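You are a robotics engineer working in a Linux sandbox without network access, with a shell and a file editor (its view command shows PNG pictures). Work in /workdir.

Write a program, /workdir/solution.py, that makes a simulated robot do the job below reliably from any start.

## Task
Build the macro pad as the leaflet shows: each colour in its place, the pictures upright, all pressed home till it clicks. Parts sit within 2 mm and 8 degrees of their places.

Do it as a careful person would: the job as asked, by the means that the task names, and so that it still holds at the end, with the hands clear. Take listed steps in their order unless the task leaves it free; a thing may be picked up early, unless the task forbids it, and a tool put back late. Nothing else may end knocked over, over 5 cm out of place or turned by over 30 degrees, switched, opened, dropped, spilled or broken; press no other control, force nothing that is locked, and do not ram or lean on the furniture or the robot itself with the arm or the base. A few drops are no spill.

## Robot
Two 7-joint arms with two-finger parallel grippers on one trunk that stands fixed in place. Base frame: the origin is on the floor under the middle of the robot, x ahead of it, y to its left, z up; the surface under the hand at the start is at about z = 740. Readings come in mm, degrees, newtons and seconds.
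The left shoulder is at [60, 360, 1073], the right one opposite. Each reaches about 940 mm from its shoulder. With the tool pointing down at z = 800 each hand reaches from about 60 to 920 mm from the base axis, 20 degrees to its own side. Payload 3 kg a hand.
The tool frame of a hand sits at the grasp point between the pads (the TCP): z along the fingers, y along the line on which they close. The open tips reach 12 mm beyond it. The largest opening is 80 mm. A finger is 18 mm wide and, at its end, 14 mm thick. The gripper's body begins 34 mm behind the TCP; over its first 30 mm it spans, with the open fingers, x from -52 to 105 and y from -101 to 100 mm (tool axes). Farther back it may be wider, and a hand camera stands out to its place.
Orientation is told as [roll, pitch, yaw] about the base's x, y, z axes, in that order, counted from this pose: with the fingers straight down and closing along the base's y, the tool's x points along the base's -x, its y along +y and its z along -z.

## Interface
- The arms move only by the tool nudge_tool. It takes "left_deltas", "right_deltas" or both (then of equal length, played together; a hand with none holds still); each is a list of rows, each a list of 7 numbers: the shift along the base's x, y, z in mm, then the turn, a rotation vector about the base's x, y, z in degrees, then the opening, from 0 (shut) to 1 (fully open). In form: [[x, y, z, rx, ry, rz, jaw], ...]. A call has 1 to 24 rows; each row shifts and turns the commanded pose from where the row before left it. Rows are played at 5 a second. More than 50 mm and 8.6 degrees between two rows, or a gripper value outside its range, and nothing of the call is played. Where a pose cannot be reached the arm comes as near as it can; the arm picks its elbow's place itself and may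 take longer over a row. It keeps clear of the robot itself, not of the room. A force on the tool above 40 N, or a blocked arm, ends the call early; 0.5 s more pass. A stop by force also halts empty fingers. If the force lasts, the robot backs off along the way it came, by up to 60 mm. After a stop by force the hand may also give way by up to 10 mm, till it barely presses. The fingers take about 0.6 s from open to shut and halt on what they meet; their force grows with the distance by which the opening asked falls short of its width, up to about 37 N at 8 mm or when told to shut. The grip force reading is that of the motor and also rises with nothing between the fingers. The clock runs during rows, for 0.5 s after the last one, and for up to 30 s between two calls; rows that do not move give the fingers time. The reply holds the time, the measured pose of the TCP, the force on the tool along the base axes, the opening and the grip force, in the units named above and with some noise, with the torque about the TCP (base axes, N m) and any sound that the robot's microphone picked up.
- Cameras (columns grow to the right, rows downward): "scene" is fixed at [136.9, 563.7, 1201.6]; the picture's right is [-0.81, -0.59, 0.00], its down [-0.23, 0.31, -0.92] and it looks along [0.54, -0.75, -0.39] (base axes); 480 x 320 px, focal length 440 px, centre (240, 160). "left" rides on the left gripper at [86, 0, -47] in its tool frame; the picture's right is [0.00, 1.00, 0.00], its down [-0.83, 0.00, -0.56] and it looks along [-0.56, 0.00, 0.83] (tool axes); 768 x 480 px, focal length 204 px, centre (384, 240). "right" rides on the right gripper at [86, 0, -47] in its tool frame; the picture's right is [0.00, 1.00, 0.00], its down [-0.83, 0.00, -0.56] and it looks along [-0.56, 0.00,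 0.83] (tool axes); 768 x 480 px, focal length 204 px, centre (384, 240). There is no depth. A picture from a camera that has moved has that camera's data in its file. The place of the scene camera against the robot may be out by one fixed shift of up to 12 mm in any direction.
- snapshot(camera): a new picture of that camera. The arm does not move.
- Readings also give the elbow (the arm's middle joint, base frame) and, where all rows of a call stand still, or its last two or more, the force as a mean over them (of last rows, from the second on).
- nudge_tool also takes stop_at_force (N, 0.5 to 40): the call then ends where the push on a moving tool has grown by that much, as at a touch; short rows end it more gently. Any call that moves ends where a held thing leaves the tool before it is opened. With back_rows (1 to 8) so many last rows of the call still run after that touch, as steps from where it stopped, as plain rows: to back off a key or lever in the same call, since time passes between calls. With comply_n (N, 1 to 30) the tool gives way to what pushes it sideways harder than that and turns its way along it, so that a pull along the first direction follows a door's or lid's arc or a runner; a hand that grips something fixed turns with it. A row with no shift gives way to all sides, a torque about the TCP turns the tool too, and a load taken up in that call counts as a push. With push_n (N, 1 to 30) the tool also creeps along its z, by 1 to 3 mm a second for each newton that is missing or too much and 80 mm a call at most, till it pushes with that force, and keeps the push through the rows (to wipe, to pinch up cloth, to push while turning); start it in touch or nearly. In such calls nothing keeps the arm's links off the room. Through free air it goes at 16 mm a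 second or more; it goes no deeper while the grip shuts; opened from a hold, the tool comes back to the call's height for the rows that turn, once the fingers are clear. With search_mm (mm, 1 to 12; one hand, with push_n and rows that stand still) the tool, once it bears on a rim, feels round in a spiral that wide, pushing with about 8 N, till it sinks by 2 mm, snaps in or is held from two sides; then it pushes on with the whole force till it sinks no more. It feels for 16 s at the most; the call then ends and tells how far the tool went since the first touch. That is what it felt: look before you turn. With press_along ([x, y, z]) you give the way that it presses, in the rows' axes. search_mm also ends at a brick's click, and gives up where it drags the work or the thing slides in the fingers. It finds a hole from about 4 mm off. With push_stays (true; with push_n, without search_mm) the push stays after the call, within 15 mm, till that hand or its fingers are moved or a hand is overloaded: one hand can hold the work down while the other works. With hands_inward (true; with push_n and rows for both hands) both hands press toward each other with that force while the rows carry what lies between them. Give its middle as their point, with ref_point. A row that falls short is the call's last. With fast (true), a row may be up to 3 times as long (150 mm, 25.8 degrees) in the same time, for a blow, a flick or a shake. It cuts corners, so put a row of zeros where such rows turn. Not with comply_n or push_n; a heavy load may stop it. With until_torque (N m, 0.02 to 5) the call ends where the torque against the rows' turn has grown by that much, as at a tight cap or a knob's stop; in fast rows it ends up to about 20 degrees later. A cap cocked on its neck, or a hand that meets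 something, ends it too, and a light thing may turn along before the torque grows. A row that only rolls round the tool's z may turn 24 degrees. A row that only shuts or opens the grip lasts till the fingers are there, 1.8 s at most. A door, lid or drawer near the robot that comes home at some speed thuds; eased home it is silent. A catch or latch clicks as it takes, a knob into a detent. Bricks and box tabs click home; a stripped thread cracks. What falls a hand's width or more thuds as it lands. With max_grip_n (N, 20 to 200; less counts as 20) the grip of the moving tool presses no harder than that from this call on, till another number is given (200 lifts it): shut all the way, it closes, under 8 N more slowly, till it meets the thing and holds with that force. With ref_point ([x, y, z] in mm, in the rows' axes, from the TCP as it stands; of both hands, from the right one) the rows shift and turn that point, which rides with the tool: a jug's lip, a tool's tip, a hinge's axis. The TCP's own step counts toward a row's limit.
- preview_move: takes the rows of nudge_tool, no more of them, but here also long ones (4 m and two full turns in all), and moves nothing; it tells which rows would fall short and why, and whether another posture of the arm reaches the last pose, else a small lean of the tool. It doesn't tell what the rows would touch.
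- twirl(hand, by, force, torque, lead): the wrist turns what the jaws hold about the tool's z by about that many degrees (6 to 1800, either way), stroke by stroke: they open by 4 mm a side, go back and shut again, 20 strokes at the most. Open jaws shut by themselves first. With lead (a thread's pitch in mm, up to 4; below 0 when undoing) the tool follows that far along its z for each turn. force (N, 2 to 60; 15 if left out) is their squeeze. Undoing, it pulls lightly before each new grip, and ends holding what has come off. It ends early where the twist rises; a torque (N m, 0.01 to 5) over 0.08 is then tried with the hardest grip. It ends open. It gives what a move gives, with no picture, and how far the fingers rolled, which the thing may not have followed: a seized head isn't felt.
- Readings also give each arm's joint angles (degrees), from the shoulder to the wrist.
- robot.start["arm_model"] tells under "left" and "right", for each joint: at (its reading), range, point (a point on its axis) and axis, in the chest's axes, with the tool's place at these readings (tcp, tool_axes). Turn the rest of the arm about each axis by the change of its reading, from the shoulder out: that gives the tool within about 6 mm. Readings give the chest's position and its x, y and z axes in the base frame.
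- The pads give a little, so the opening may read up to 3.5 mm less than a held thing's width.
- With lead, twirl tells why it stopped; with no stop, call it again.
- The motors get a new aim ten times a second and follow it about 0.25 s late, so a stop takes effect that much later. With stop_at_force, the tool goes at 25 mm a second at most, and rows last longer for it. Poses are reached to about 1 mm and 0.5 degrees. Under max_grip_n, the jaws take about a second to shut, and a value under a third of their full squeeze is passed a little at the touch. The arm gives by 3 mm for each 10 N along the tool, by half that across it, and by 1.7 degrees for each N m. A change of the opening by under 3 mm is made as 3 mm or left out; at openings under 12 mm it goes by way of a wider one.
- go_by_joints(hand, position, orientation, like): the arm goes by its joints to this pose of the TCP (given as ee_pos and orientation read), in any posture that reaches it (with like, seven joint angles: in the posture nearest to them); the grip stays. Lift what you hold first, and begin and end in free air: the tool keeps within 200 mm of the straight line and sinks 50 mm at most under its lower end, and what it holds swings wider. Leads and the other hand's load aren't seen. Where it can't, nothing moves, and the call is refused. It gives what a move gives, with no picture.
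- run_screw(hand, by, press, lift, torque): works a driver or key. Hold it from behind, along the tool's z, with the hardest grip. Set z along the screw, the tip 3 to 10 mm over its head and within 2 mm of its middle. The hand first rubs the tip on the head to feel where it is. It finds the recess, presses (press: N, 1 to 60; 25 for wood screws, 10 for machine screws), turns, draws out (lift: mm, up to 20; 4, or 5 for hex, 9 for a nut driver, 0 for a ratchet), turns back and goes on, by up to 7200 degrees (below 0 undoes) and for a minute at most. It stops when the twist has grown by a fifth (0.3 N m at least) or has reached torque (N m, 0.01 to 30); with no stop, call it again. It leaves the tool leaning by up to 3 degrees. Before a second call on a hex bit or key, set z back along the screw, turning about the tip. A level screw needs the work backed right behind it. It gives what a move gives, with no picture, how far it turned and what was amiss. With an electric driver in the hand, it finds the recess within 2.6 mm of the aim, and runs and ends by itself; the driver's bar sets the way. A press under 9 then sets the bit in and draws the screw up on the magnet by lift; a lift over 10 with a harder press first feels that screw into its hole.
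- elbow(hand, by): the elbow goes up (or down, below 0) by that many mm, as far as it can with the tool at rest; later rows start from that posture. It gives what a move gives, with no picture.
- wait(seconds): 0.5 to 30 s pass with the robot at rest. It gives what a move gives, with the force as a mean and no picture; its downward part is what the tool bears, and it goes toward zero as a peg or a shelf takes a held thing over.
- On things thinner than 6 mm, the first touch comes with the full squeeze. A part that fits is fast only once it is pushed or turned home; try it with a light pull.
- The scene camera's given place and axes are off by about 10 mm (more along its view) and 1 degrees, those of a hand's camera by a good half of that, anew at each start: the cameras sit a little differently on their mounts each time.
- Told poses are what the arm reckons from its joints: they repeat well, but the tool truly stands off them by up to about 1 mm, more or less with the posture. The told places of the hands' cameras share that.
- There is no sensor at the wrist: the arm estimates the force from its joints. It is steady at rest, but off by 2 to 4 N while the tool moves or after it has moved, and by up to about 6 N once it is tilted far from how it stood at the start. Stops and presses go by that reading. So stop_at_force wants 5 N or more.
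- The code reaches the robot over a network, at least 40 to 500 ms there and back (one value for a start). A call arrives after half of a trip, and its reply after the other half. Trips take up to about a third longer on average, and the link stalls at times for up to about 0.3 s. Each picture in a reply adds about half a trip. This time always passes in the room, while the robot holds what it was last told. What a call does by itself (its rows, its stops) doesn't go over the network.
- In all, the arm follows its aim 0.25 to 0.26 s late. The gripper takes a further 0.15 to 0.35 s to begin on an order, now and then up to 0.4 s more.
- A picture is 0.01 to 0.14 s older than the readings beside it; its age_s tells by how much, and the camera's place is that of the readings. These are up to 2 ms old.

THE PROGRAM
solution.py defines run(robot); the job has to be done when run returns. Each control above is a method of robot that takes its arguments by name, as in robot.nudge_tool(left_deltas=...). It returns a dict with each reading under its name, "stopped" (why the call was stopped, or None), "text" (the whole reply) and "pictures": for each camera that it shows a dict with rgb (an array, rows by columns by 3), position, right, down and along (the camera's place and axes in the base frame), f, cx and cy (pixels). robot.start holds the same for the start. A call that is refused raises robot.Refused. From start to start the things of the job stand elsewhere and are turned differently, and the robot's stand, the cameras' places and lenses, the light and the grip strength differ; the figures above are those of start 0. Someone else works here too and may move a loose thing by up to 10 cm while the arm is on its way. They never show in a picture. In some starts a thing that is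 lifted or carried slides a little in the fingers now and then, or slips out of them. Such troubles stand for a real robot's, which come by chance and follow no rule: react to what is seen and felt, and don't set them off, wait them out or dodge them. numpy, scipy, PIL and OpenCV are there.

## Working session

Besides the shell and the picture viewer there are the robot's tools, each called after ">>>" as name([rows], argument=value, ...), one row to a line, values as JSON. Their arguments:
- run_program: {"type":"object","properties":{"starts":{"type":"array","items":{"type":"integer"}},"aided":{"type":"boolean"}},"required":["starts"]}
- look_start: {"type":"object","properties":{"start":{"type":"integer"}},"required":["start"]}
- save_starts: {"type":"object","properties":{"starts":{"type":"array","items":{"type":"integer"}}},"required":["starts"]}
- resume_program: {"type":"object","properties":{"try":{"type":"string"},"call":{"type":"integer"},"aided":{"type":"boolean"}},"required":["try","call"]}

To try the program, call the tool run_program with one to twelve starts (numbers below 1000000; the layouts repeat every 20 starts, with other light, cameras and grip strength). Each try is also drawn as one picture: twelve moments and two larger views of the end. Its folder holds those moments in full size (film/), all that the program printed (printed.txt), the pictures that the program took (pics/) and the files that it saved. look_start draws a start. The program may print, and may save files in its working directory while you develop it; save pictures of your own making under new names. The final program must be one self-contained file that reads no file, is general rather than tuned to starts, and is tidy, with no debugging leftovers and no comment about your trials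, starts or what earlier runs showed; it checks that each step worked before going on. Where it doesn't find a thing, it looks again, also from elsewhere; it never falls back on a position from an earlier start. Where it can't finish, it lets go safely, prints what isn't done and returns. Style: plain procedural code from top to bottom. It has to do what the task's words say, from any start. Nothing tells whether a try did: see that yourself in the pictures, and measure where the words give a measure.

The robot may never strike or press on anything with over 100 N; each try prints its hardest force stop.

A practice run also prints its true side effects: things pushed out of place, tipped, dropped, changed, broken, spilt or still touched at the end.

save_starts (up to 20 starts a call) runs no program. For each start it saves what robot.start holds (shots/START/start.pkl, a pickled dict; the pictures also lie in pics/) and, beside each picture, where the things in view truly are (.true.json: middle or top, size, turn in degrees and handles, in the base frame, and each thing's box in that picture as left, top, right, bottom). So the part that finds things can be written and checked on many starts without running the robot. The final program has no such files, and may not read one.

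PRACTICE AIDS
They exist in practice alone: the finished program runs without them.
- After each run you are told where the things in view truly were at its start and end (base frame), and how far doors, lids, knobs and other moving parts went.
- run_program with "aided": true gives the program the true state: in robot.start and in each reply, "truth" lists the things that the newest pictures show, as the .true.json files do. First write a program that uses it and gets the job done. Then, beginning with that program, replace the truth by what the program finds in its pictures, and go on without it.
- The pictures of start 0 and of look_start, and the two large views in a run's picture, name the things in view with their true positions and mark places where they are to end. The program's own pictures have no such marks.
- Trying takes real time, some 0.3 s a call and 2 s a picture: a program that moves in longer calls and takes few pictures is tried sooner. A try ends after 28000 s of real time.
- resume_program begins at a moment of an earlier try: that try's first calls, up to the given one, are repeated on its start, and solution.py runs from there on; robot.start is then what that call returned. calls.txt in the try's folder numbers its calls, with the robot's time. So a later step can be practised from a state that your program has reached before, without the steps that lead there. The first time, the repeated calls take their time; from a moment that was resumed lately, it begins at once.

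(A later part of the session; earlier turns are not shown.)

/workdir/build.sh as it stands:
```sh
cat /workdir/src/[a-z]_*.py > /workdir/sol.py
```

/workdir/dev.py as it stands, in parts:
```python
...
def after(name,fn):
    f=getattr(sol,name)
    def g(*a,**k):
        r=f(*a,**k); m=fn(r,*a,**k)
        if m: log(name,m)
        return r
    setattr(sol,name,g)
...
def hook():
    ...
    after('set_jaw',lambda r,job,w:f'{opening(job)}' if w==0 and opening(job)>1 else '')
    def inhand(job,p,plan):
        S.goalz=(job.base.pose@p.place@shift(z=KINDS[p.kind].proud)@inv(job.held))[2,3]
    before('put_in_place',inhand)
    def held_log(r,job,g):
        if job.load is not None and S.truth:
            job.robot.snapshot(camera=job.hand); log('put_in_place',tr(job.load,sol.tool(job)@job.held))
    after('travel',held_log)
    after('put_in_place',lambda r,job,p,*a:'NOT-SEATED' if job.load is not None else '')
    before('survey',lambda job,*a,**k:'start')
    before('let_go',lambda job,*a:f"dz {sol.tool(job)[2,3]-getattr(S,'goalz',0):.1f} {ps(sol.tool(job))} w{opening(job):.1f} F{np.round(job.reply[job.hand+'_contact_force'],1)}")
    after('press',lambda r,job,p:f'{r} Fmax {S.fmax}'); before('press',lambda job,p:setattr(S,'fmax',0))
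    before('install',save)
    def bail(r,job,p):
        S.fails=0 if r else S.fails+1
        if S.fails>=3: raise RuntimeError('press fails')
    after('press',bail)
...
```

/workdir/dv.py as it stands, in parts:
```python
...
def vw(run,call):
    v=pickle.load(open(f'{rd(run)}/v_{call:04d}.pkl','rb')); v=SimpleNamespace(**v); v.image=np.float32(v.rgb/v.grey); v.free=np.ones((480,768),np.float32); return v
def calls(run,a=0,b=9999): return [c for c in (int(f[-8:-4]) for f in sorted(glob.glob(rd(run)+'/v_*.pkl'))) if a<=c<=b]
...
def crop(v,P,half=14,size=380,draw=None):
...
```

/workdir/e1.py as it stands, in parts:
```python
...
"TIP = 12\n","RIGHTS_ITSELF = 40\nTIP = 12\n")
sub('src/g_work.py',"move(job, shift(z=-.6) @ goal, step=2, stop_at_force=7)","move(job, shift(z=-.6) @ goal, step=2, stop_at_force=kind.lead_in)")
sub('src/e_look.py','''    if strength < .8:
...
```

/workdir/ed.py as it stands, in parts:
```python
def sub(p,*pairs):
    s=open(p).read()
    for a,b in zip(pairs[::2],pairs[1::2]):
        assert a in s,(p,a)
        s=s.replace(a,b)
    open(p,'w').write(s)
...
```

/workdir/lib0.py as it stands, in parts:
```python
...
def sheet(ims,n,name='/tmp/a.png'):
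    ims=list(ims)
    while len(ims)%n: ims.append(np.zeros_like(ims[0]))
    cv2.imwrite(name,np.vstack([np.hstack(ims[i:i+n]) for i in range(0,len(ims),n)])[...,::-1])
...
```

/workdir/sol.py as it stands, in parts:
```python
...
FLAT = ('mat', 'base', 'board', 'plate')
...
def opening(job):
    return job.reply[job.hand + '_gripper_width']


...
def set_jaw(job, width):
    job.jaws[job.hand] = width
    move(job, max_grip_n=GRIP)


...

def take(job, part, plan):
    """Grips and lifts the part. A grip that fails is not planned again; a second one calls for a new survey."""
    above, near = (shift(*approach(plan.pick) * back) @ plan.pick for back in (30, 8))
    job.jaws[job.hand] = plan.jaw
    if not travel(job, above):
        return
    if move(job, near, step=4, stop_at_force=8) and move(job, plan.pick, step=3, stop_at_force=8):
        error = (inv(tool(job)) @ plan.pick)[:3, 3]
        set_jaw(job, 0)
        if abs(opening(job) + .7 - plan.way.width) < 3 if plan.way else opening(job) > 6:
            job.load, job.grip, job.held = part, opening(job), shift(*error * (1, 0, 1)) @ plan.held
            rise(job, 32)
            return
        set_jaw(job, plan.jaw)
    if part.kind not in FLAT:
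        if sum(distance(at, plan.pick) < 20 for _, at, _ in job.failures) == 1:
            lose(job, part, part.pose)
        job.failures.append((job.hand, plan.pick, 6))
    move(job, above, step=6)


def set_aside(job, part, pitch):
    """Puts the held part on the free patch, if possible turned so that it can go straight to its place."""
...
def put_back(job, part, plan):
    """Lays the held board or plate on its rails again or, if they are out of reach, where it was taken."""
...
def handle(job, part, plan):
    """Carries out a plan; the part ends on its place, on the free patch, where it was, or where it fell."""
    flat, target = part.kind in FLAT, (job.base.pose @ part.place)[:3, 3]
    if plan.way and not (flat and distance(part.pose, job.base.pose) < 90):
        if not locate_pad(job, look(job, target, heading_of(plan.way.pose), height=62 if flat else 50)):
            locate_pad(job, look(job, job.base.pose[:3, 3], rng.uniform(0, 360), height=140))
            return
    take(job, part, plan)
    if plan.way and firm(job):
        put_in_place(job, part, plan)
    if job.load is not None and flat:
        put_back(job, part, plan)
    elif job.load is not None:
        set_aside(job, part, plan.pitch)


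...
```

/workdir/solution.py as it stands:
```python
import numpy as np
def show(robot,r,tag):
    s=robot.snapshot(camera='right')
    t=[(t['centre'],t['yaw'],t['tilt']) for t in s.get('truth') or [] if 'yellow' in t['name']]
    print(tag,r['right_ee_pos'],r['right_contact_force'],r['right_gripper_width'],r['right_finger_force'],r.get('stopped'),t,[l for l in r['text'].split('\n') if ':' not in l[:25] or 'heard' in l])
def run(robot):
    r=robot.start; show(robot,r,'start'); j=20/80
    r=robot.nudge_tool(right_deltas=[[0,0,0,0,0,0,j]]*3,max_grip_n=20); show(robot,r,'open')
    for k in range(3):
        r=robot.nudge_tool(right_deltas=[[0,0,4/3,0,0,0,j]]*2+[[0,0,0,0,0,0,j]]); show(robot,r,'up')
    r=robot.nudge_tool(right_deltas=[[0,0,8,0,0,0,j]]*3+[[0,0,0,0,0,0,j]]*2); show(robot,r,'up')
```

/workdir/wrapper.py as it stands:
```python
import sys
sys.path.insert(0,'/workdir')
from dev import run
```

>>> resume_program(try="044_start118", call=300, aided=true)

```text
start 118: the program ran to its end; ended at 549 s after 11 calls; force stops 0; side effects: none; picture: runs/046_start118/film.png
truly, at the start (base frame, mm): circuit board middle [603.0, 215.0, 775.0], turned -90.0 degrees; switch plate middle [701.0, 215.0, 761.0], turned -90.0 degrees; volume knob middle [780.0, -167.0, 748.0], turned -18.0 degrees; red switch middle [530.0, -42.0, 749.0], turned -7.0 degrees; orange play keycap middle [694.0, -230.0, 753.0], turned -84.0 degrees; yellow switch middle [755.0, -110.0, 757.0], turned -94.0 degrees; teal camera keycap middle [644.0, 163.0, 753.0], turned 4.0 degrees; blue switch middle [551.0, 34.0, 757.0], turned 141.0 degrees; white bell keycap middle [589.0, -205.0, 753.0], turned 178.0 degrees; green switch middle [614.0, -152.0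, 757.0], turned -19.0 degrees; red microphone keycap middle [536.0, -121.0, 750.0], turned 149.0 degrees; white switch middle [637.0, -118.0, 757.0], turned -84.0 degrees; pink heart keycap middle [533.0, 150.0, 745.0], turned -90.0 degrees; purple switch middle [729.0, 88.0, 757.0], turned 108.0 degrees; black flash keycap middle [532.0, -219.0, 749.0], turned -26.0 degrees; macro pad base middle [630.0, 20.0, 760.0], turned -90.0 degrees
truly, at the end (base frame, mm): circuit board middle [630.0, 20.0, 777.0], turned -90.0 degrees; switch plate middle [630.0, 20.0, 768.0], turned -90.0 degrees; volume knob middle [780.0, -167.0, 748.0], turned -18.0 degrees; red switch middle [530.0, -42.0, 749.0], turned -7.0 degrees; orange play keycap middle [694.0, -230.0, 753.0], turned -84.0 degrees; yellow switch middle [645.0, 36.0, 773.0], turned -180.0 degrees; teal camera keycap middle [644.0, 163.0, 753.0], turned 4.0 degrees; blue switch middle [645.0, 6.0, 772.0], turned -180.0 degrees; white bell keycap middle [589.0, -205.0, 753.0], turned 178.0 degrees; green switch middle [614.0, -152.0, 757.0], turned -19.0 degrees; red microphone keycap middle [536.0, -121.0, 750.0], turned 149.0 degrees; white switch middle [637.0, -118.0, 757.0], turned -84.0 degrees; pink heart keycap middle [533.0, 150.0, 745.0], turned -90.0 degrees; purple switch middle [615.0, 6.0, 772.0], turned 90.0 degrees; black flash keycap middle [532.0, -219.0, 749.0], turned -26.0 degrees; macro pad base middle [630.0, 20.0, 760.0], turned -90.0 degrees
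start [643.5, 36.8, 783.8] [-0.9, -0.4, -1.0] 14.6 19.5 None [([644.0, 36.0, 776.0], -180.0, 11)] ["right joints allow a turn about the tool's z of: [200.0, -180.0]"]
open [643.5, 36.8, 783.8] [-0.9, -0.5, -1.2] 19.6 0.0 None [([645.0, 36.0, 773.0], -180.0, 0)] ["right joints allow a turn about the tool's z of: [200.0, -180.0]"]
up [643.3, 36.8, 786.1] [0.0, 2.6, -0.8] 19.6 0.1 None [([645.0, 36.0, 773.0], -180.0, 0)] ["right joints allow a turn about the tool's z of: [200.0, -180.0]"]
up [643.4, 36.6, 788.9] [0.2, 2.0, -0.7] 19.6 0.0 None [([645.0, 36.0, 773.0], -180.0, 0)] ["right joints allow a turn about the tool's z of: [200.0, -180.0]"]
up [643.4, 36.8, 791.7] [1.1, 1.3, -0.7] 19.6 0.1 None [([645.0, 36.0, 773.0], -180.0, 0)] ["right joints allow a turn about the tool's z of: [200.0, -180.0]"]
up [643.6, 36.6, 815.6] [-1.6, 1.2, -0.9] 19.6 0.1 None [([645.0, 36.0, 773.0], -180.0, 0)] ["right joints allow a turn about the tool's z of: [200.0, -180.0]"]
```

```bash
cd /workdir && cat > probe.py <<'E'
def run(robot):
    r=robot.start
    s=robot.snapshot(camera='right')
    t=[(t['centre'],t['yaw'],t['tilt']) for t in s.get('truth') or [] if 'yellow' in t['name']]
    print(r['right_ee_pos'],r['right_contact_force'],r['right_gripper_width'],r['right_finger_force'],r.get('stopped'),t,[l for l in r['text'].split('\n') if ':' not in l[:25] or 'heard' in l])
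E
cp probe.py solution.py
```

```text
(no output)
```

>>> resume_program(try="044_start118", call=301, aided=true)

```text
start 118: the program ran to its end; ended at 542 s after 1 calls; force stops 0; side effects: macro switch1 is still touched; picture: runs/047_start118/film.png
truly, at the start (base frame, mm): circuit board middle [603.0, 215.0, 775.0], turned -90.0 degrees; switch plate middle [701.0, 215.0, 761.0], turned -90.0 degrees; volume knob middle [780.0, -167.0, 748.0], turned -18.0 degrees; red switch middle [530.0, -42.0, 749.0], turned -7.0 degrees; orange play keycap middle [694.0, -230.0, 753.0], turned -84.0 degrees; yellow switch middle [755.0, -110.0, 757.0], turned -94.0 degrees; teal camera keycap middle [644.0, 163.0, 753.0], turned 4.0 degrees; blue switch middle [551.0, 34.0, 757.0], turned 141.0 degrees; white bell keycap middle [589.0, -205.0, 753.0], turned 178.0 degrees; green switch middle [614.0, -152.0, 757.0], turned -19.0 degrees; red microphone keycap middle [536.0, -121.0, 750.0], turned 149.0 degrees; white switch middle [637.0, -118.0, 757.0], turned -84.0 degrees; pink heart keycap middle [533.0, 150.0, 745.0], turned -90.0 degrees; purple switch middle [729.0, 88.0, 757.0], turned 108.0 degrees; black flash keycap middle [532.0, -219.0, 749.0], turned -26.0 degrees; macro pad base middle [630.0, 20.0, 760.0], turned -90.0 degrees
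truly, at the end (base frame, mm): circuit board middle [630.0, 20.0, 777.0], turned -90.0 degrees; switch plate middle [630.0, 20.0, 768.0], turned -90.0 degrees; volume knob middle [780.0, -167.0, 748.0], turned -18.0 degrees; red switch middle [530.0, -42.0, 749.0], turned -7.0 degrees; orange play keycap middle [694.0, -230.0, 753.0], turned -84.0 degrees; yellow switch middle [644.0, 36.0, 778.0], turned -41.0 degrees; teal camera keycap middle [644.0, 163.0, 753.0], turned 4.0 degrees; blue switch middle [645.0, 6.0, 772.0], turned -180.0 degrees; white bell keycap middle [589.0, -205.0, 753.0], turned 178.0 degrees; green switch middle [614.0, -152.0, 757.0], turned -19.0 degrees; red microphone keycap middle [536.0, -121.0, 750.0], turned 149.0 degrees; white switch middle [637.0, -118.0, 757.0], turned -84.0 degrees; pink heart keycap middle [533.0, 150.0, 745.0], turned -90.0 degrees; purple switch middle [615.0, 6.0, 772.0], turned 90.0 degrees; black flash keycap middle [532.0, -219.0, 749.0], turned -26.0 degrees; macro pad base middle [630.0, 20.0, 760.0], turned -90.0 degrees
[643.5, 36.8, 783.8] [-0.9, -0.4, -1.0] 20.0 16.7 None [([644.0, 36.0, 778.0], -41.0, 145)] ["right joints allow a turn about the tool's z of: [200.0, -180.0]"]
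```

```bash
cd /workdir && cat ed.py && python3 - <<'E'
from ed import *
sub('g_work','''    if job.load is not None and flat:
        put_back(job, part, plan)
    elif job.load is not None:
        set_aside(job, part, plan.pitch)
''','''    for _ in range(3):
        if not still_held(job, part, plan):
            break
        if flat:
            put_back(job, part, plan)
        else:
            set_aside(job, part, plan.pitch)
''')
sub('g_work','''def take(job, part, plan):''','''def still_held(job, part, plan):
    """Whether the hand holds the part. Shutting the fingers reveals one that stayed wedged when it was let go."""
    if job.load is None:
        set_jaw(job, 0)
        if opening(job) > 3:
            job.load, job.grip, job.held = part, opening(job), plan.held
    return job.load is not None


def take(job, part, plan):''')
E
sh build.sh; grep -n "still_held" sol.py; cat L
```

```text
def sub(p,*pairs):
    s=open(p).read()
    for a,b in zip(pairs[::2],pairs[1::2]):
        assert a in s,(p,a)
        s=s.replace(a,b)
    open(p,'w').write(s)
def cut(p,a,b,new):
    s=open(p).read(); i=s.index(a); j=s.index(b,i+1) if b else len(s)
    open(p,'w').write(s[:i]+new+s[j:])
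#!/usr/bin/env python3
# L [run] [from] [to] : compact log ; env V=1 full
import sys,glob,re,os
d=sorted(glob.glob('/workdir/runs/'+(sys.argv[1] if len(sys.argv)>1 else '')+'*'))[-1]
a,b=(int(sys.argv[2]) if len(sys.argv)>2 else 0),(int(sys.argv[3]) if len(sys.argv)>3 else 9999)
V=int(os.environ.get('V',0)); out=[]
for l in open(d+'/log.txt'):
    l=l.rstrip(); m=re.match(r' *(\d+) +\d+ ',l)
    if not m: out.append('\n'+l[:150]); continue
    c=int(m[1]); t=re.sub(r' +',' ',l[m.end():]).replace('[ ','[').replace(' ]',']').strip()
    if not a<=c<=b: continue
    if V>1 or (V and not t.startswith(('fit_flat','recognise'))): out.append(f'\n{c} {t[:200]}'); continue
    if t.startswith('install'): out.append(f'\n{c} '+t.split('==== ')[1].split(' (')[0][:12]+':')
    elif t.startswith('examine'):
        e=re.search(r'err \[(.*?)\] yaw (\S+) tilt (\d+)',t); tl=re.search(r' t(\d+) on_place (\w+) off (\[.*?\])?',t)
        s='E' if 'examine True' in t else f'E-FAIL@{c}'
        if tl[1]!='0': s+=f't{tl[1]}'
        if tl[3]: s+=('+' if tl[2]=='True' else f'-@{c}')+tl[3]
        if e and (max(abs(float(x)) for x in e[1].split()[:2])>1.3 or abs(int(e[3])-int(tl[1]))>4): s+=f' ERR@{c}[{e[1]}]t{e[3]}'
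        out.append(' '+s)
    elif t.startswith('handle'):
        r=re.search(r'(left|right) rpy\[(.*?)\]',t); q=[round(float(x)) for x in r[2].split()]
        out.append(f' {r[1][0].upper()}'+(f'({q[0]},{q[1]})' if q[0] or q[1] else '')+(' d'+t.split(' d')[-1].replace(' s0','') if 'DIRECT' in t else ' ASIDE'+t.split('pitch')[-1]))
    elif t.startswith('set_jaw'): out.append(' w'+t.split()[1])
    elif t.startswith('take False'): out.append(f' TAKE-FAIL@{c}')
    elif t.startswith('press'): out.append(' P'+t.split()[-1].split('.')[0]+('' if 'True' in t else f'-FAIL@{c}'))
    elif t.startswith('STOP'): out.append(f' STOP@{c}'+('' if 'touch' in t else '!!'+t[5:90]))
    elif t.startswith('heard'): out.append('' if 'snap' in t else f' {t[:20]}@{c}')
    elif t.startswith(('fit_flat','recognise','take True','in_hand','let_go','locate_pad True','find_base True','calibrate True','.')): pass
    elif t.startswith('put_in_place'):
        e=re.search(r'err \[(.*?)\] yaw (\S+) tilt (\d+)',t)
        if 'NOT' in t: out.append(f' NOT-SEATED@{c}')
        elif e and (max(abs(float(x)) for x in e[1].split())>1.5 or 3<int(e[3])<20): out.append(f' HELD[{e[1]}]t{e[3]}')
    elif t.startswith('survey start'): pass
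    elif t.startswith('read_flash'): out.append(' flash '+t.split()[1])
    elif t.startswith('find_leaflet'): pass
    else: out.append(f' {t[:110]}@{c}')
print(d.split('/')[-1],''.join(out))Traceback (most recent call last):
  File "<stdin>", line 2, in <module>
  File "/workdir/ed.py", line 2, in sub
    s=open(p).read()
      ~~~~^^^
FileNotFoundError: [Errno 2] No such file or directory: 'g_work'
```

```bash
cd /workdir && python3 - <<'E'
from ed import *
sub('src/g_work.py','''    if job.load is not None and flat:
        put_back(job, part, plan)
    elif job.load is not None:
        set_aside(job, part, plan.pitch)
''','''    for _ in range(3):
        if not still_held(job, part, plan):
            break
        if flat:
            put_back(job, part, plan)
        else:
            set_aside(job, part, plan.pitch)
''','''def take(job, part, plan):''','''def still_held(job, part, plan):
    """Whether the hand holds the part. Shutting the fingers reveals a small one that stayed wedged when let go."""
    if job.load is None and part.kind not in FLAT:
        set_jaw(job, 0)
        if opening(job) > 3:
            job.load, job.grip, job.held = part, opening(job), plan.held
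    return job.load is not None


def take(job, part, plan):''')
sub('dev.py',"    after('put_in_place',lambda","    after('still_held',lambda r,job,*a:f'{r} w{opening(job)}' if r else '')\n    after('put_in_place',lambda")
E
sh build.sh; grep -n "still_held" sol.py dev.py
cat > probe.py <<'E'
import sys,pickle
sys.path.insert(0,'/workdir')
import numpy as np
def run(robot):
    r=robot.start
    print(r['right_ee_pos'],r['right_gripper_width'],r['right_finger_force'])
    r=robot.nudge_tool(right_deltas=[[0,0,0,0,0,0,0]]*3,max_grip_n=20)
    print(r['right_ee_pos'],r['right_gripper_width'],r['right_finger_force'],r['stopped'])
    r=robot.nudge_tool(right_deltas=[[-30,-5,5,0,0,0,0]]*7+[[0,0,0,0,0,0,0]]*2,max_grip_n=20)
    print(r['right_ee_pos'],r['right_gripper_width'],r['right_finger_force'],r['stopped'])
    n=int((r['right_ee_pos'][2]-754)/5)
    r=robot.nudge_tool(right_deltas=[[0,0,-5,0,0,0,0]]*n+[[0,0,0,0,0,0,0]]*2,stop_at_force=7)
    print(r['right_ee_pos'],r['right_gripper_width'],r['right_finger_force'],r['stopped'])
    j=(r['right_gripper_width']+8)/80
    r=robot.nudge_tool(right_deltas=[[0,0,0,0,0,0,j]]*3,max_grip_n=20)
    print(r['right_ee_pos'],r['right_gripper_width'],r['right_finger_force'],r['stopped'])
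    r=robot.nudge_tool(right_deltas=[[0,0,5,0,0,0,j]]*6+[[0,0,0,0,0,0,j]]*2,max_grip_n=20)
    r=robot.nudge_tool(right_deltas=[[0,0,0,0,0,0,0]]*3,max_grip_n=20)
    print(r['right_ee_pos'],r['right_gripper_width'],r['right_finger_force'],r['stopped'])
E
cp probe.py solution.py
```

```text
sol.py:1277:def still_held(job, part, plan):
sol.py:1361:        if not still_held(job, part, plan):
dev.py:89:    after('still_held',lambda r,job,*a:f'{r} w{opening(job)}' if r else '')
```

>>> resume_program(try="044_start118", call=303)

```text
start 118: the program ran to its end; ended at 560 s after 6 calls; force stops 0; side effects: none; picture: runs/048_start118/film.png
truly, at the start (base frame, mm): circuit board middle [603.0, 215.0, 775.0], turned -90.0 degrees; switch plate middle [701.0, 215.0, 761.0], turned -90.0 degrees; volume knob middle [780.0, -167.0, 748.0], turned -18.0 degrees; red switch middle [530.0, -42.0, 749.0], turned -7.0 degrees; orange play keycap middle [694.0, -230.0, 753.0], turned -84.0 degrees; yellow switch middle [755.0, -110.0, 757.0], turned -94.0 degrees; teal camera keycap middle [644.0, 163.0, 753.0], turned 4.0 degrees; blue switch middle [551.0, 34.0, 757.0], turned 141.0 degrees; white bell keycap middle [589.0, -205.0, 753.0], turned 178.0 degrees; green switch middle [614.0, -152.0, 757.0], turned -19.0 degrees; red microphone keycap middle [536.0, -121.0, 750.0], turned 149.0 degrees; white switch middle [637.0, -118.0, 757.0], turned -84.0 degrees; pink heart keycap middle [533.0, 150.0, 745.0], turned -90.0 degrees; purple switch middle [729.0, 88.0, 757.0], turned 108.0 degrees; black flash keycap middle [532.0, -219.0, 749.0], turned -26.0 degrees; macro pad base middle [630.0, 20.0, 760.0], turned -90.0 degrees
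truly, at the end (base frame, mm): circuit board middle [630.0, 20.0, 777.0], turned -90.0 degrees; switch plate middle [630.0, 20.0, 768.0], turned -90.0 degrees; volume knob middle [780.0, -167.0, 748.0], turned -18.0 degrees; red switch middle [530.0, -42.0, 749.0], turned -7.0 degrees; orange play keycap middle [694.0, -230.0, 753.0], turned -84.0 degrees; yellow switch middle [431.0, 1.0, 748.0], turned -1.0 degrees; teal camera keycap middle [644.0, 163.0, 753.0], turned 4.0 degrees; blue switch middle [645.0, 6.0, 772.0], turned -180.0 degrees; white bell keycap middle [589.0, -205.0, 753.0], turned 178.0 degrees; green switch middle [614.0, -152.0, 757.0], turned -19.0 degrees; red microphone keycap middle [536.0, -121.0, 750.0], turned 149.0 degrees; white switch middle [637.0, -118.0, 757.0], turned -84.0 degrees; pink heart keycap middle [533.0, 150.0, 745.0], turned -90.0 degrees; purple switch middle [615.0, 6.0, 772.0], turned 90.0 degrees; black flash keycap middle [532.0, -219.0, 749.0], turned -26.0 degrees; macro pad base middle [630.0, 20.0, 760.0], turned -90.0 degrees
[643.6, 36.8, 818.8] 20.0 16.7
[643.6, 36.8, 818.7] 20.0 18.8 None
[433.8, 1.3, 853.7] 14.9 17.2 None
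[433.4, 1.8, 758.7] 14.9 17.8 None
[433.5, 1.7, 758.8] 23.0 0.1 None
[432.7, 1.5, 788.6] 0.0 30.6 None
```

```bash
cd /workdir && cp wrapper.py solution.py
```

```text
(no output)
```

>>> run_program(starts=[138,121,123,135,137], aided=true)

```text
start 138: the program ran to its end; ended at 1382 s after 782 calls; force stops 0; side effects: none; picture: runs/049_start138/film.png
truly, at the start (base frame, mm): circuit board middle [603.0, 215.0, 775.0], turned -90.0 degrees; switch plate middle [701.0, 215.0, 761.0], turned -90.0 degrees; volume knob middle [780.0, -167.0, 748.0], turned -18.0 degrees; red switch middle [530.0, -42.0, 749.0], turned -7.0 degrees; orange play keycap middle [694.0, -230.0, 753.0], turned -84.0 degrees; yellow switch middle [755.0, -110.0, 757.0], turned -94.0 degrees; teal camera keycap middle [644.0, 163.0, 753.0], turned 4.0 degrees; blue switch middle [551.0, 34.0, 757.0], turned 141.0 degrees; white bell keycap middle [589.0, -205.0, 753.0], turned 178.0 degrees; green switch middle [614.0, -152.0, 757.0], turned -19.0 degrees; red microphone keycap middle [536.0, -121.0, 750.0], turned 149.0 degrees; white switch middle [637.0, -118.0, 757.0], turned -84.0 degrees; pink heart keycap middle [533.0, 150.0, 745.0], turned -90.0 degrees; purple switch middle [729.0, 88.0, 757.0], turned 108.0 degrees; black flash keycap middle [532.0, -219.0, 749.0], turned -26.0 degrees; macro pad base middle [630.0, 20.0, 760.0], turned -90.0 degrees
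truly, at the end (base frame, mm): circuit board middle [630.0, 21.0, 777.0], turned -90.0 degrees; switch plate middle [630.0, 20.0, 768.0], turned -90.0 degrees; volume knob middle [630.0, -25.0, 785.0], turned -31.0 degrees; red switch middle [645.0, 66.0, 772.0], turned -90.0 degrees; orange play keycap middle [645.0, 66.0, 782.0], turned -90.0 degrees; yellow switch middle [645.0, 36.0, 772.0], turned -180.0 degrees; teal camera keycap middle [645.0, 36.0, 782.0], turned -90.0 degrees; blue switch middle [645.0, 6.0, 772.0], turned -179.0 degrees; white bell keycap middle [645.0, 6.0, 782.0], turned -89.0 degrees; green switch middle [615.0, 66.0, 772.0], turned 0.0 degrees; red microphone keycap middle [615.0, 66.0, 782.0], turned -90.0 degrees; white switch middle [615.0, 36.0, 772.0], turned -90.0 degrees; pink heart keycap middle [615.0, 36.0, 782.0], turned -90.0 degrees; purple switch middle [615.0, 6.0, 772.0], turned 90.0 degrees; black flash keycap middle [615.0, 6.0, 782.0], turned -90.0 degrees; teal t-shirt middle [680.0, 770.0, 742.0], its own corners (two of the hem, then the upper outer ends) [[312.0, 1019.0, 742.0], [313.0, 521.0, 742.0], [862.0, 408.0, 741.0], [861.0, 1133.0, 741.0]], the middle of its top edge [993.0, 770.0, 742.0], 100% lying open
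The macro pad is built, with every part pressed home.

start 121: the program ran to its end; ended at 1608 s after 924 calls; force stops 0; side effects: none; picture: runs/049_start121/film.png
truly, at the start (base frame, mm): circuit board middle [653.0, 215.0, 775.0], turned -90.0 degrees; switch plate middle [751.0, 215.0, 761.0], turned -90.0 degrees; volume knob middle [827.0, -80.0, 748.0], turned 77.0 degrees; red switch middle [686.0, -114.0, 757.0], turned 61.0 degrees; orange play keycap middle [610.0, -65.0, 753.0], turned -117.0 degrees; yellow switch middle [758.0, -32.0, 757.0], turned 68.0 degrees; teal camera keycap middle [610.0, -106.0, 753.0], turned 148.0 degrees; blue switch middle [580.0, -21.0, 749.0], turned -92.0 degrees; white bell keycap middle [577.0, -149.0, 745.0], turned 62.0 degrees; green switch middle [686.0, -77.0, 757.0], turned 94.0 degrees; red microphone keycap middle [822.0, -226.0, 751.0], turned 58.0 degrees; white switch middle [775.0, -233.0, 757.0], turned -16.0 degrees; pink heart keycap middle [575.0, -232.0, 745.0], turned -104.0 degrees; purple switch middle [752.0, -190.0, 756.0], turned -61.0 degrees; black flash keycap middle [718.0, -239.0, 753.0], turned 25.0 degrees; macro pad base middle [680.0, 20.0, 760.0], turned -90.0 degrees
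truly, at the end (base frame, mm): circuit board middle [680.0, 20.0, 777.0], turned -90.0 degrees; switch plate middle [680.0, 20.0, 768.0], turned -90.0 degrees; volume knob middle [680.0, -26.0, 785.0], turned 90.0 degrees; red switch middle [694.0, 66.0, 772.0], turned 90.0 degrees; orange play keycap middle [694.0, 66.0, 782.0], turned -90.0 degrees; teal camera keycap middle [695.0, 36.0, 782.0], turned -89.0 degrees; blue switch middle [695.0, 6.0, 772.0], turned -90.0 degrees; white bell keycap middle [695.0, 6.0, 782.0], turned -90.0 degrees; green switch middle [664.0, 66.0, 772.0], turned 180.0 degrees; red microphone keycap middle [664.0, 66.0, 782.0], turned -90.0 degrees; pink heart keycap middle [665.0, 36.0, 782.0], turned -90.0 degrees; purple switch middle [665.0, 6.0, 772.0], turned 91.0 degrees; black flash keycap middle [665.0, 6.0, 782.0], turned -90.0 degrees; teal t-shirt middle [730.0, 770.0, 742.0], its own corners (two of the hem, then the upper outer ends) [[362.0, 1019.0, 742.0], [363.0, 521.0, 742.0], [912.0, 408.0, 741.0], [911.0, 1133.0, 741.0]], the middle of its top edge [1043.0, 771.0, 742.0], 100% lying open; blue lead middle [870.0, -761.0, 743.0]
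The macro pad is built, with every part pressed home.

start 123: the program ran to its end; ended at 1452 s after 801 calls; force stops 0; side effects: none; picture: runs/049_start123/film.png
truly, at the start (base frame, mm): circuit board middle [653.0, 215.0, 775.0], turned -90.0 degrees; switch plate middle [751.0, 215.0, 761.0], turned -90.0 degrees; volume knob middle [826.0, -98.0, 748.0], turned -111.0 degrees; red switch middle [723.0, -235.0, 756.0], turned -63.0 degrees; orange play keycap middle [576.0, 45.0, 745.0], turned -29.0 degrees; yellow switch middle [774.0, -61.0, 757.0], turned 113.0 degrees; teal camera keycap middle [619.0, 26.0, 753.0], turned -128.0 degrees; blue switch middle [646.0, 119.0, 757.0], turned -9.0 degrees; white bell keycap middle [598.0, -213.0, 753.0], turned 23.0 degrees; green switch middle [679.0, -180.0, 757.0], turned 158.0 degrees; red microphone keycap middle [809.0, -237.0, 753.0], turned 18.0 degrees; white switch middle [579.0, -64.0, 749.0], turned -17.0 degrees; pink heart keycap middle [626.0, -88.0, 753.0], turned 104.0 degrees; purple switch middle [742.0, 122.0, 757.0], turned 40.0 degrees; black flash keycap middle [607.0, -159.0, 753.0], turned 88.0 degrees; macro pad base middle [680.0, 20.0, 760.0], turned -90.0 degrees
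truly, at the end (base frame, mm): circuit board middle [680.0, 20.0, 777.0], turned -90.0 degrees; switch plate middle [680.0, 20.0, 768.0], turned -90.0 degrees; volume knob middle [680.0, -26.0, 785.0], turned 146.0 degrees; red switch middle [695.0, 66.0, 772.0], turned 90.0 degrees; orange play keycap middle [695.0, 66.0, 782.0], turned -90.0 degrees; yellow switch middle [695.0, 36.0, 772.0], turned 0.0 degrees; teal camera keycap middle [695.0, 36.0, 782.0], turned -90.0 degrees; blue switch middle [695.0, 6.0, 772.0], turned 0.0 degrees; white bell keycap middle [695.0, 6.0, 782.0], turned -90.0 degrees; red microphone keycap middle [665.0, 66.0, 782.0], turned -90.0 degrees; white switch middle [665.0, 36.0, 772.0], turned 0.0 degrees; pink heart keycap middle [665.0, 36.0, 782.0], turned -89.0 degrees; purple switch middle [665.0, 6.0, 772.0], turned -1.0 degrees; black flash keycap middle [665.0, 6.0, 782.0], turned -92.0 degrees; teal t-shirt middle [730.0, 770.0, 742.0], its own corners (two of the hem, then the upper outer ends) [[363.0, 1019.0, 742.0], [363.0, 521.0, 742.0], [913.0, 408.0, 741.0], [912.0, 1132.0, 741.0]], the middle of its top edge [1043.0, 770.0, 742.0], 100% lying open; blue lead middle [870.0, -761.0, 743.0]
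The macro pad is built, with every part pressed home.

start 135: the program ran to its end; ended at 1744 s after 918 calls; force stops 0; side effects: none; picture: runs/049_start135/film.png
truly, at the start (base frame, mm): circuit board middle [553.0, 215.0, 775.0], turned -90.0 degrees; switch plate middle [651.0, 215.0, 761.0], turned -90.0 degrees; volume knob middle [707.0, 7.0, 756.0], turned 21.0 degrees; red switch middle [486.0, -164.0, 748.0], turned -89.0 degrees; orange play keycap middle [749.0, -233.0, 745.0], turned -146.0 degrees; yellow switch middle [751.0, -48.0, 749.0], turned 90.0 degrees; teal camera keycap middle [483.0, 21.0, 745.0], turned -170.0 degrees; blue switch middle [524.0, 51.0, 757.0], turned 86.0 degrees; white bell keycap middle [539.0, -196.0, 753.0], turned -20.0 degrees; green switch middle [480.0, -223.0, 749.0], turned -101.0 degrees; red microphone keycap middle [575.0, -158.0, 753.0], turned -87.0 degrees; white switch middle [515.0, -111.0, 757.0], turned 93.0 degrees; pink heart keycap middle [651.0, -236.0, 753.0], turned 39.0 degrees; purple switch middle [649.0, 80.0, 757.0], turned 57.0 degrees; black flash keycap middle [502.0, -25.0, 753.0], turned -18.0 degrees; macro pad base middle [580.0, 20.0, 760.0], turned -90.0 degrees
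truly, at the end (base frame, mm): circuit board middle [580.0, 20.0, 777.0], turned -90.0 degrees; switch plate middle [580.0, 20.0, 768.0], turned -90.0 degrees; volume knob middle [580.0, -26.0, 785.0], turned 25.0 degrees; red switch middle [595.0, 66.0, 772.0], turned 0.0 degrees; orange play keycap middle [595.0, 66.0, 782.0], turned -90.0 degrees; yellow switch middle [595.0, 36.0, 772.0], turned -180.0 degrees; teal camera keycap middle [595.0, 36.0, 782.0], turned -90.0 degrees; blue switch middle [595.0, 6.0, 772.0], turned 90.0 degrees; white bell keycap middle [595.0, 6.0, 782.0], turned -90.0 degrees; green switch middle [565.0, 66.0, 772.0], turned -180.0 degrees; red microphone keycap middle [565.0, 66.0, 782.0], turned -90.0 degrees; white switch middle [565.0, 36.0, 772.0], turned 90.0 degrees; pink heart keycap middle [565.0, 36.0, 782.0], turned -91.0 degrees; purple switch middle [565.0, 6.0, 772.0], turned 90.0 degrees; black flash keycap middle [565.0, 6.0, 782.0], turned -90.0 degrees; teal t-shirt middle [630.0, 770.0, 742.0], its own corners (two of the hem, then the upper outer ends) [[262.0, 1019.0, 742.0], [263.0, 521.0, 742.0], [812.0, 408.0, 741.0], [811.0, 1133.0, 741.0]], the middle of its top edge [943.0, 770.0, 742.0], 100% lying open
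The macro pad is built, with every part pressed home.

start 137: the program ran to its end; ended at 1631 s after 1018 calls; force stops 0; side effects: none; picture: runs/049_start137/film.png
truly, at the start (base frame, mm): circuit board middle [603.0, 265.0, 775.0], turned -90.0 degrees; switch plate middle [701.0, 265.0, 761.0], turned -90.0 degrees; volume knob middle [793.0, 231.0, 748.0], turned -176.0 degrees; red switch middle [547.0, -44.0, 757.0], turned -31.0 degrees; orange play keycap middle [597.0, -193.0, 753.0], turned -29.0 degrees; yellow switch middle [689.0, 7.0, 757.0], turned 109.0 degrees; teal camera keycap middle [780.0, -195.0, 745.0], turned 127.0 degrees; blue switch middle [530.0, -133.0, 749.0], turned 156.0 degrees; white bell keycap middle [677.0, -183.0, 753.0], turned 30.0 degrees; green switch middle [525.0, -1.0, 748.0], turned -88.0 degrees; red microphone keycap middle [625.0, -108.0, 753.0], turned -87.0 degrees; white switch middle [569.0, 46.0, 757.0], turned -58.0 degrees; pink heart keycap middle [564.0, 117.0, 753.0], turned -68.0 degrees; purple switch middle [790.0, -3.0, 749.0], turned -83.0 degrees; black flash keycap middle [641.0, -148.0, 753.0], turned 86.0 degrees; macro pad base middle [630.0, 70.0, 760.0], turned -90.0 degrees
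truly, at the end (base frame, mm): circuit board middle [630.0, 71.0, 777.0], turned -90.0 degrees; switch plate middle [630.0, 70.0, 768.0], turned -90.0 degrees; volume knob middle [630.0, 25.0, 785.0], turned 134.0 degrees; orange play keycap middle [645.0, 116.0, 782.0], turned -91.0 degrees; teal camera keycap middle [645.0, 86.0, 782.0], turned -91.0 degrees; white bell keycap middle [645.0, 56.0, 782.0], turned -90.0 degrees; red microphone keycap middle [615.0, 116.0, 782.0], turned -91.0 degrees; white switch middle [615.0, 86.0, 772.0], turned -89.0 degrees; pink heart keycap middle [615.0, 86.0, 782.0], turned -90.0 degrees; purple switch middle [615.0, 56.0, 772.0], turned -90.0 degrees; black flash keycap middle [615.0, 56.0, 782.0], turned -90.0 degrees; teal t-shirt middle [680.0, 820.0, 742.0], its own corners (two of the hem, then the upper outer ends) [[312.0, 1069.0, 742.0], [313.0, 571.0, 742.0], [862.0, 458.0, 741.0], [861.0, 1183.0, 741.0]], the middle of its top edge [993.0, 820.0, 742.0], 100% lying open; blue lead middle [820.0, -711.0, 743.0]; blue plug middle [924.0, -685.0, 747.0], turned -90.0 degrees; blue plug middle [924.0, -737.0, 747.0], turned -90.0 degrees
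The macro pad is built, with every part pressed home.
```

```bash
cd /workdir; for s in 138 121 123 135 137; do ./L 049_start$s; done
```

```text
049_start138  survey missing []@138
138 circuit boar: E L d2.3 w57.0 E+[0.4 0.5 0.1] P13
175 switch plate: E L d3.3 w58.0 HELD[0.2 -0.8 1.6]t0 E+[-0.5 0.1 0.3] P19
213 blue switch: E L d2.6 w14.5 HELD[-0.6 0.3 -1.8]t10 E+[-0.1 0.1 0.9] P9
248 purple switc: E L d2.6 w14.7 E+[0.2 -0.3 0.8] P9
283 yellow switc: E R d2.6 w14.5 HELD[0.4 0.2 -1.3]t9 E+[0.1 0.2 1.7] P9
319 white switch: E R d2.6 s-4 w20.7 E+[-0. 0.2 0.9] P10
354 red switch: E R d2.6 w14.7 STOP@373 E+[-0.6 0.2 1.1] P10
391 green switch: E R d2.6 s4 w20.7 STOP@409 E+[0.2 0.3 1.3] P9
426 white bell k: E R d1.5 w17.5 E+[-0.1 -0.1 1.4] P14
464 black flash : Et26 R(0,-6) ASIDE3 w17.5 still_held True w17.5@474 HELD[-0.5 0.6 3.1]t9 STOP@478 E flash True E R d1.5 w17.5 E+[0.2 -0.2 0.4] P17
535 teal camera : E L d0.7 w17.5 E+[-0.2 0.4 0.6] P13
573 pink heart k: E L ASIDE0 w17.5 still_held True w17.5@583 E L d0.7 s-4 w24.2 E+[0.2 0.2 0.7] P15
628 orange play : E R ASIDE0 w17.5 still_held True w17.5@639 E R d1.5 w17.5 E+[-0.1 -0.2 1.] P14
686 red micropho: Et24 R(11,-6) ASIDE9 w17.5 still_held True w17.5@697 HELD[-0. 1. 0.2]t5 E R d1.5 s4 w24.2 E+[0.2 0.2 1.2] P15
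743 volume knob: E R d1 w22.1 E+[-0.1 0. 2.1] P17 END cpu 117 real 849@782
049_start121  twisted [153 46 -72 165 49 43 -74]@172 survey missing ['white switch']@175 twisted [133 48 -69 156 43 40 -80]@176 survey missing []@216
216 circuit boar: E L d2.3 w57.0 E+[0.8 -0.2 1.8] P14
253 switch plate: E L d3.3 w58.0 E+[-0.3 -0.1 0.7] P21
291 blue switch: E L d2.6 w14.6 E+[0.1 0.4 0.8] P9
326 purple switc: Et98 R(0,-18) ASIDE45 w15.3 still_held True w15.3@337 Et31 L(0,31) d2.6 w14.6 HELD[0.4 -0.2 -2.4]t1 E+[-0.1 -0.3 0.6] P10
382 yellow switc: E R d2.6 w14.6 HELD[-0.1 0.5 -0.4]t4 E+[-0.3 -0. 0.7] P11
418 white switch: E R d1.5 s4 w20.4 HELD[-0.2 0.5 -0.7]t12 E+[0.3 0.1 1.] P13
453 red switch: E R d2.6 w14.6 STOP@471 E+[-0.1 0. 0.8] P12
489 green switch: E R ASIDE0 w14.6 still_held True w14.6@499 E R d2.6 s-4 w20.7 E+[0.1 0.2 0.8] P12
544 white bell k: E R ASIDE0 w17.3 still_held True w17.3@555 E R d0.7 w17.3 E+[-0. 0.2 0.6] P15
600 black flash : E flash True E R ASIDE0 w17.3 still_held True w17.3@627 E R d0.7 w17.5 E+[0.1 0.4 0.4] P17
672 teal camera : E-FAIL@676 E R d0.7 w17.3 E+[-0.2 0.1 0.7] P20
715 pink heart k: E R ASIDE0 w17.3 still_held True w17.3@725 E R d1.5 s-4 w24.1 E+[0. -0.2 0.4] P16
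770 orange play : E R d1.5 w17.3 STOP@788 E+[-1.7 0.1 0.7] P15
807 red micropho: Et26 R ASIDE-18 w24.0 still_held True w24.0@818 HELD[-0.4 -0.6 -0.7]t9 E R d0.7 s-4 w24.1 E+[-0.2 0.2 0.8] P17
866 volume knob: E R(0,18) ASIDE18 w22.1 still_held True w22.1@877 HELD[0.3 -0.4 1.6]t1 STOP@881 E R d4 w21.8 E+[1. 0.4 1.7] P16 END cpu 158 real 977@924
049_start123  survey missing []@135
135 circuit boar: E L d2.3 w57.0 E+[-0.1 0.2 -0.3] P13
170 switch plate: E L d3.3 w57.7 E+[-0.2 -0.3 1.] P21
209 blue switch: E L d2.6 w14.4 HELD[0.4 -0.8 -1.7]t12 E+[0.7 -0.3 0.9] P11
244 purple switc: E L d2.6 w14.4 HELD[0.9 -0. -2.7]t10 E+[0.1 0.1 1.4] P10
279 yellow switc: E R d2.6 w14.8 still_held True w3.0@294 HELD[2.5 -0.6 7.]t1 STOP@297 E R d2.6 w14.4 E+[-0.1 0.5 1.9] P10
336 white switch: E R d1.5 s4 w20.4 STOP@354 E+[-0.5 0. 2.3] P9
371 red switch: Et98 R(0,-24) ASIDE39 w15.2 still_held True w15.2@381 Et31 L(0,31) d2.6 w14.8 HELD[0.5 -0.9 -1.5]t4 E+[0.1 0.1 0.7] P12
425 green switch: E R d2.6 s-4 w20.7 E+[-0. 0.1 1.8] P9
461 white bell k: E R d1.5 w17.8 E+[0. 0.4 1.5] P14
498 black flash : E flash True E R d1.5 w17.4 E+[-0.2 -0.1 1.2] P18
556 teal camera : E R ASIDE0 w17.4 still_held True w17.4@566 E R d1.5 w17.4 E+[-0.4 0.3 1.2] P14
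611 pink heart k: E R d1.5 s4 w24.1 E+[-0.2 0.1 1.4] P15
650 orange play : E R ASIDE0 w17.4 still_held True w17.4@661 E R d1.5 w17.4 E+[-1. -0.1 1.3] ERR@696[1.4 -1. 0.8]t0 P14
707 red micropho: E R d1.5 s-4 w24.1 E+[0.1 0.2 1.4] P14
744 volume knob: E R(0,42) ASIDE39 w21.8 still_held True w21.8@755 E R d4 w21.8 HELD[1. -1.6 1.4]t1 E+[-0.5 0.4 1.8] P16 END cpu 127 real 911@801
049_start135  survey missing []@154
154 circuit boar: E L d2.3 w57.0 E+[0.2 0.5 0.1] P13
189 switch plate: E L d3.3 w57.8 HELD[0.3 0.4 1.6]t0 E+[-0.3 -0.2 0.8] P21
227 blue switch: E L d2.6 w14.4 HELD[0.1 0.5 -2.]t14 E+[-0.1 0.1 1.3] P9
263 purple switc: E L d2.6 w14.8 HELD[0. 0.6 -1.7]t2 E+[0. -0. 0.8] P7
298 yellow switc: E-FAIL@303 ERR@303[-6.8 -82.7 1.]t124 E-FAIL@308 ERR@308[-6.8 -82.7 1.]t124 survey missing []@349 Et124 L(0,-24) ASIDE39 w14.8 still_held True w14.8@360 STOP@365 Et74 L(0,-24) ASIDE48 w14.8 still_held True w14.8@379 E L d2.6 w14.8 STOP@400!!stopped in row 4 (the held thing left the tool; the commanded pose is now the [-0.1 0 TAKE-FAIL@402 survey missing []@444 E R d2.6 w14.8 E+[-0.1 0.2 0.8] P9
479 white switch: E R d2.6 s4 w20.9 E+[-0.1 0.1 0.9] P9
515 red switch: Et74 R(0,-24) ASIDE48 w14.8 still_held True w14.8@525 E R d2.6 w14.4 E+[0.4 0.2 1.] P10
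568 green switch: E R ASIDE0 w14.8 still_held True w14.8@578 E R d2.6 s4 w20.9 E+[0.1 0.1 1.] P9
621 white bell k: E R d1.5 w17.5 E+[-0.1 0.1 1.2] P16
658 black flash : E flash True E R d1.5 w17.5 E+[0.1 0.4 0.5] P17
711 teal camera : E R ASIDE0 w17.5 still_held True w17.5@722 E R d0.7 w17.5 STOP@750 E+[-0.5 -0.1 1.1] P15
769 pink heart k: E R d1.5 s-4 w24.3 E+[0.2 -0. 0.6] P15
806 orange play : E R d1.5 w17.5 E+[0.7 0.2 0.7] P17
843 red micropho: E R d1.5 s-4 w24.3 E+[-0.1 0.2 0.6] P17
880 volume knob: E R d4 w22.0 E+[0.1 0.4 1.8] P15 END cpu 135 real 988@918
049_start137  survey missing ['green switch', 'white bell keycap']@175 survey missing []@278
278 circuit boar: E L d2.3 w57.1 E+[-0.6 0.3 0.3] ERR@304[0.8 1.7 0.3]t0 P12
314 switch plate: E ERR@318[0.2 1.5 1.6]t0 L d3.3 w57.8 HELD[1. 0.9 1.8]t0 E+[0.4 -0. 0.5] P20
352 blue switch: E L(0,36) ASIDE36 w15.0 still_held True w15.0@362 E L d2.6 w14.7 STOP@389 E+[-0.3 -0. 1.1] P10
406 purple switc: E L(0,-18) ASIDE-18 w14.9 still_held True w14.9@416 E L d2.6 w14.7 E+[-0.3 0.2 1.1] P9
460 yellow switc: E L d2.6 w14.7 E+[-0.2 0.2 1.2] P10
496 white switch: E L d2.6 s-4 w20.8 STOP@514 E+[0.2 0.1 1.4] P9
531 red switch: E L d2.6 w14.7 E+[0.2 0.1 0.8] P10
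566 green switch: Et140 L(0,-18) ASIDE24 w15.0 still_held True w15.0@576 Et98 L(0,-18) ASIDE48 w15.0 still_held True w15.0@594 Et31 L(0,-12) ASIDE18 w14.8 still_held True w14.8@612 HELD[0.2 1.6 -0.6]t2 E L d2.6 s-4 w20.9 E+[-0. 0.2 0.9] P11
655 white bell k: E R ASIDE0 w17.3 still_held True w17.3@666 E R d1.5 w17.4 E+[-0.2 0.8 1.7] P14
711 black flash : E flash True E R d1.5 w17.5 E-@757[-0.1 0. 1.] R d1.5 w17.4 E+[0.2 0.2 0.9] P15
790 teal camera : Et180 ERR@794[-0.8 1.1 -1.1]t0 R(0,-24) ASIDE45 w23.5 still_held True w23.5@800 HELD[0.1 -2.2 0.6]t69 STOP@805 Et92 R(0,42) ASIDE-24 w17.7 still_held True w17.7@821 HELD[-1.7 1.3 0.1]t26 E R d1.5 w17.4 E+[0.2 -0.2 2.1] P12
866 pink heart k: E R d1.5 s4 w24.3 STOP@884 E+[-0.2 0.3 0.8] P15
903 orange play : E R d1.5 w17.4 E+[-0.1 0.2 1.5] P16
941 red micropho: E R d1.5 s-4 w24.2 E+[-0.3 0.6 1.4] P13
979 volume knob: E ERR@984[1.8 1.6 1.7]t0 L d4 w22.0 E+[-0.7 1. 2.] P14 END cpu 161 real 1009@1018
```

```bash
cd /workdir && V=2 ./L 049_start137 788 797 | cut -c1-220; V=2 ./L 049_start121 672 683 | cut -c1-220; python3 - <<'E'
from dv import *
ims=[]
for run,a,b,P in (('049_start137',790,795,(780,-195,745)),('049_start121',672,681,(610,-106,753))):
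    for c in calls(run,a,b): ims.append(crop(vw(run,c),np.array(P,float),24,300))
sheet(ims,4)
E
```

```text
049_start137 
790 press True Fmax 15.2
790 install ==== teal camera keycap (cpu 139, pics 230)
794 examine True teal camera keycap [779.2 -193.9 743.9] h-140.4 t180 on_place False off | err [-0.8 1.1 -1.1] yaw 127.0 tilt 0 m386
794 handle teal camera keycap right rpy[0. -24. 0.] at[775. -193.9 756.] jaw35 cost118.9 ASIDE pitch45
049_start121 
672 press True Fmax 17.3
672 install ==== teal camera keycap (cpu 131, pics 189)
676 recognise at [610. -106. 753.] None
676 examine False teal camera keycap [610.3 -105.7 753.] h147.6 t0 on_place False off | err [0.3 0.3 0.] yaw 148.0 tilt 0 m210
680 examine True teal camera keycap [609.9 -105.7 753.3] h147.7 t0 on_place False off | err [-0.1 0.3 0.3] yaw 148.0 tilt 0 m796
680 handle teal camera keycap right rpy[0. -0. -32.] at[609.9 -105.7 762.1] jaw28 cost1.6 DIRECT spin180 d0.7 s0
```

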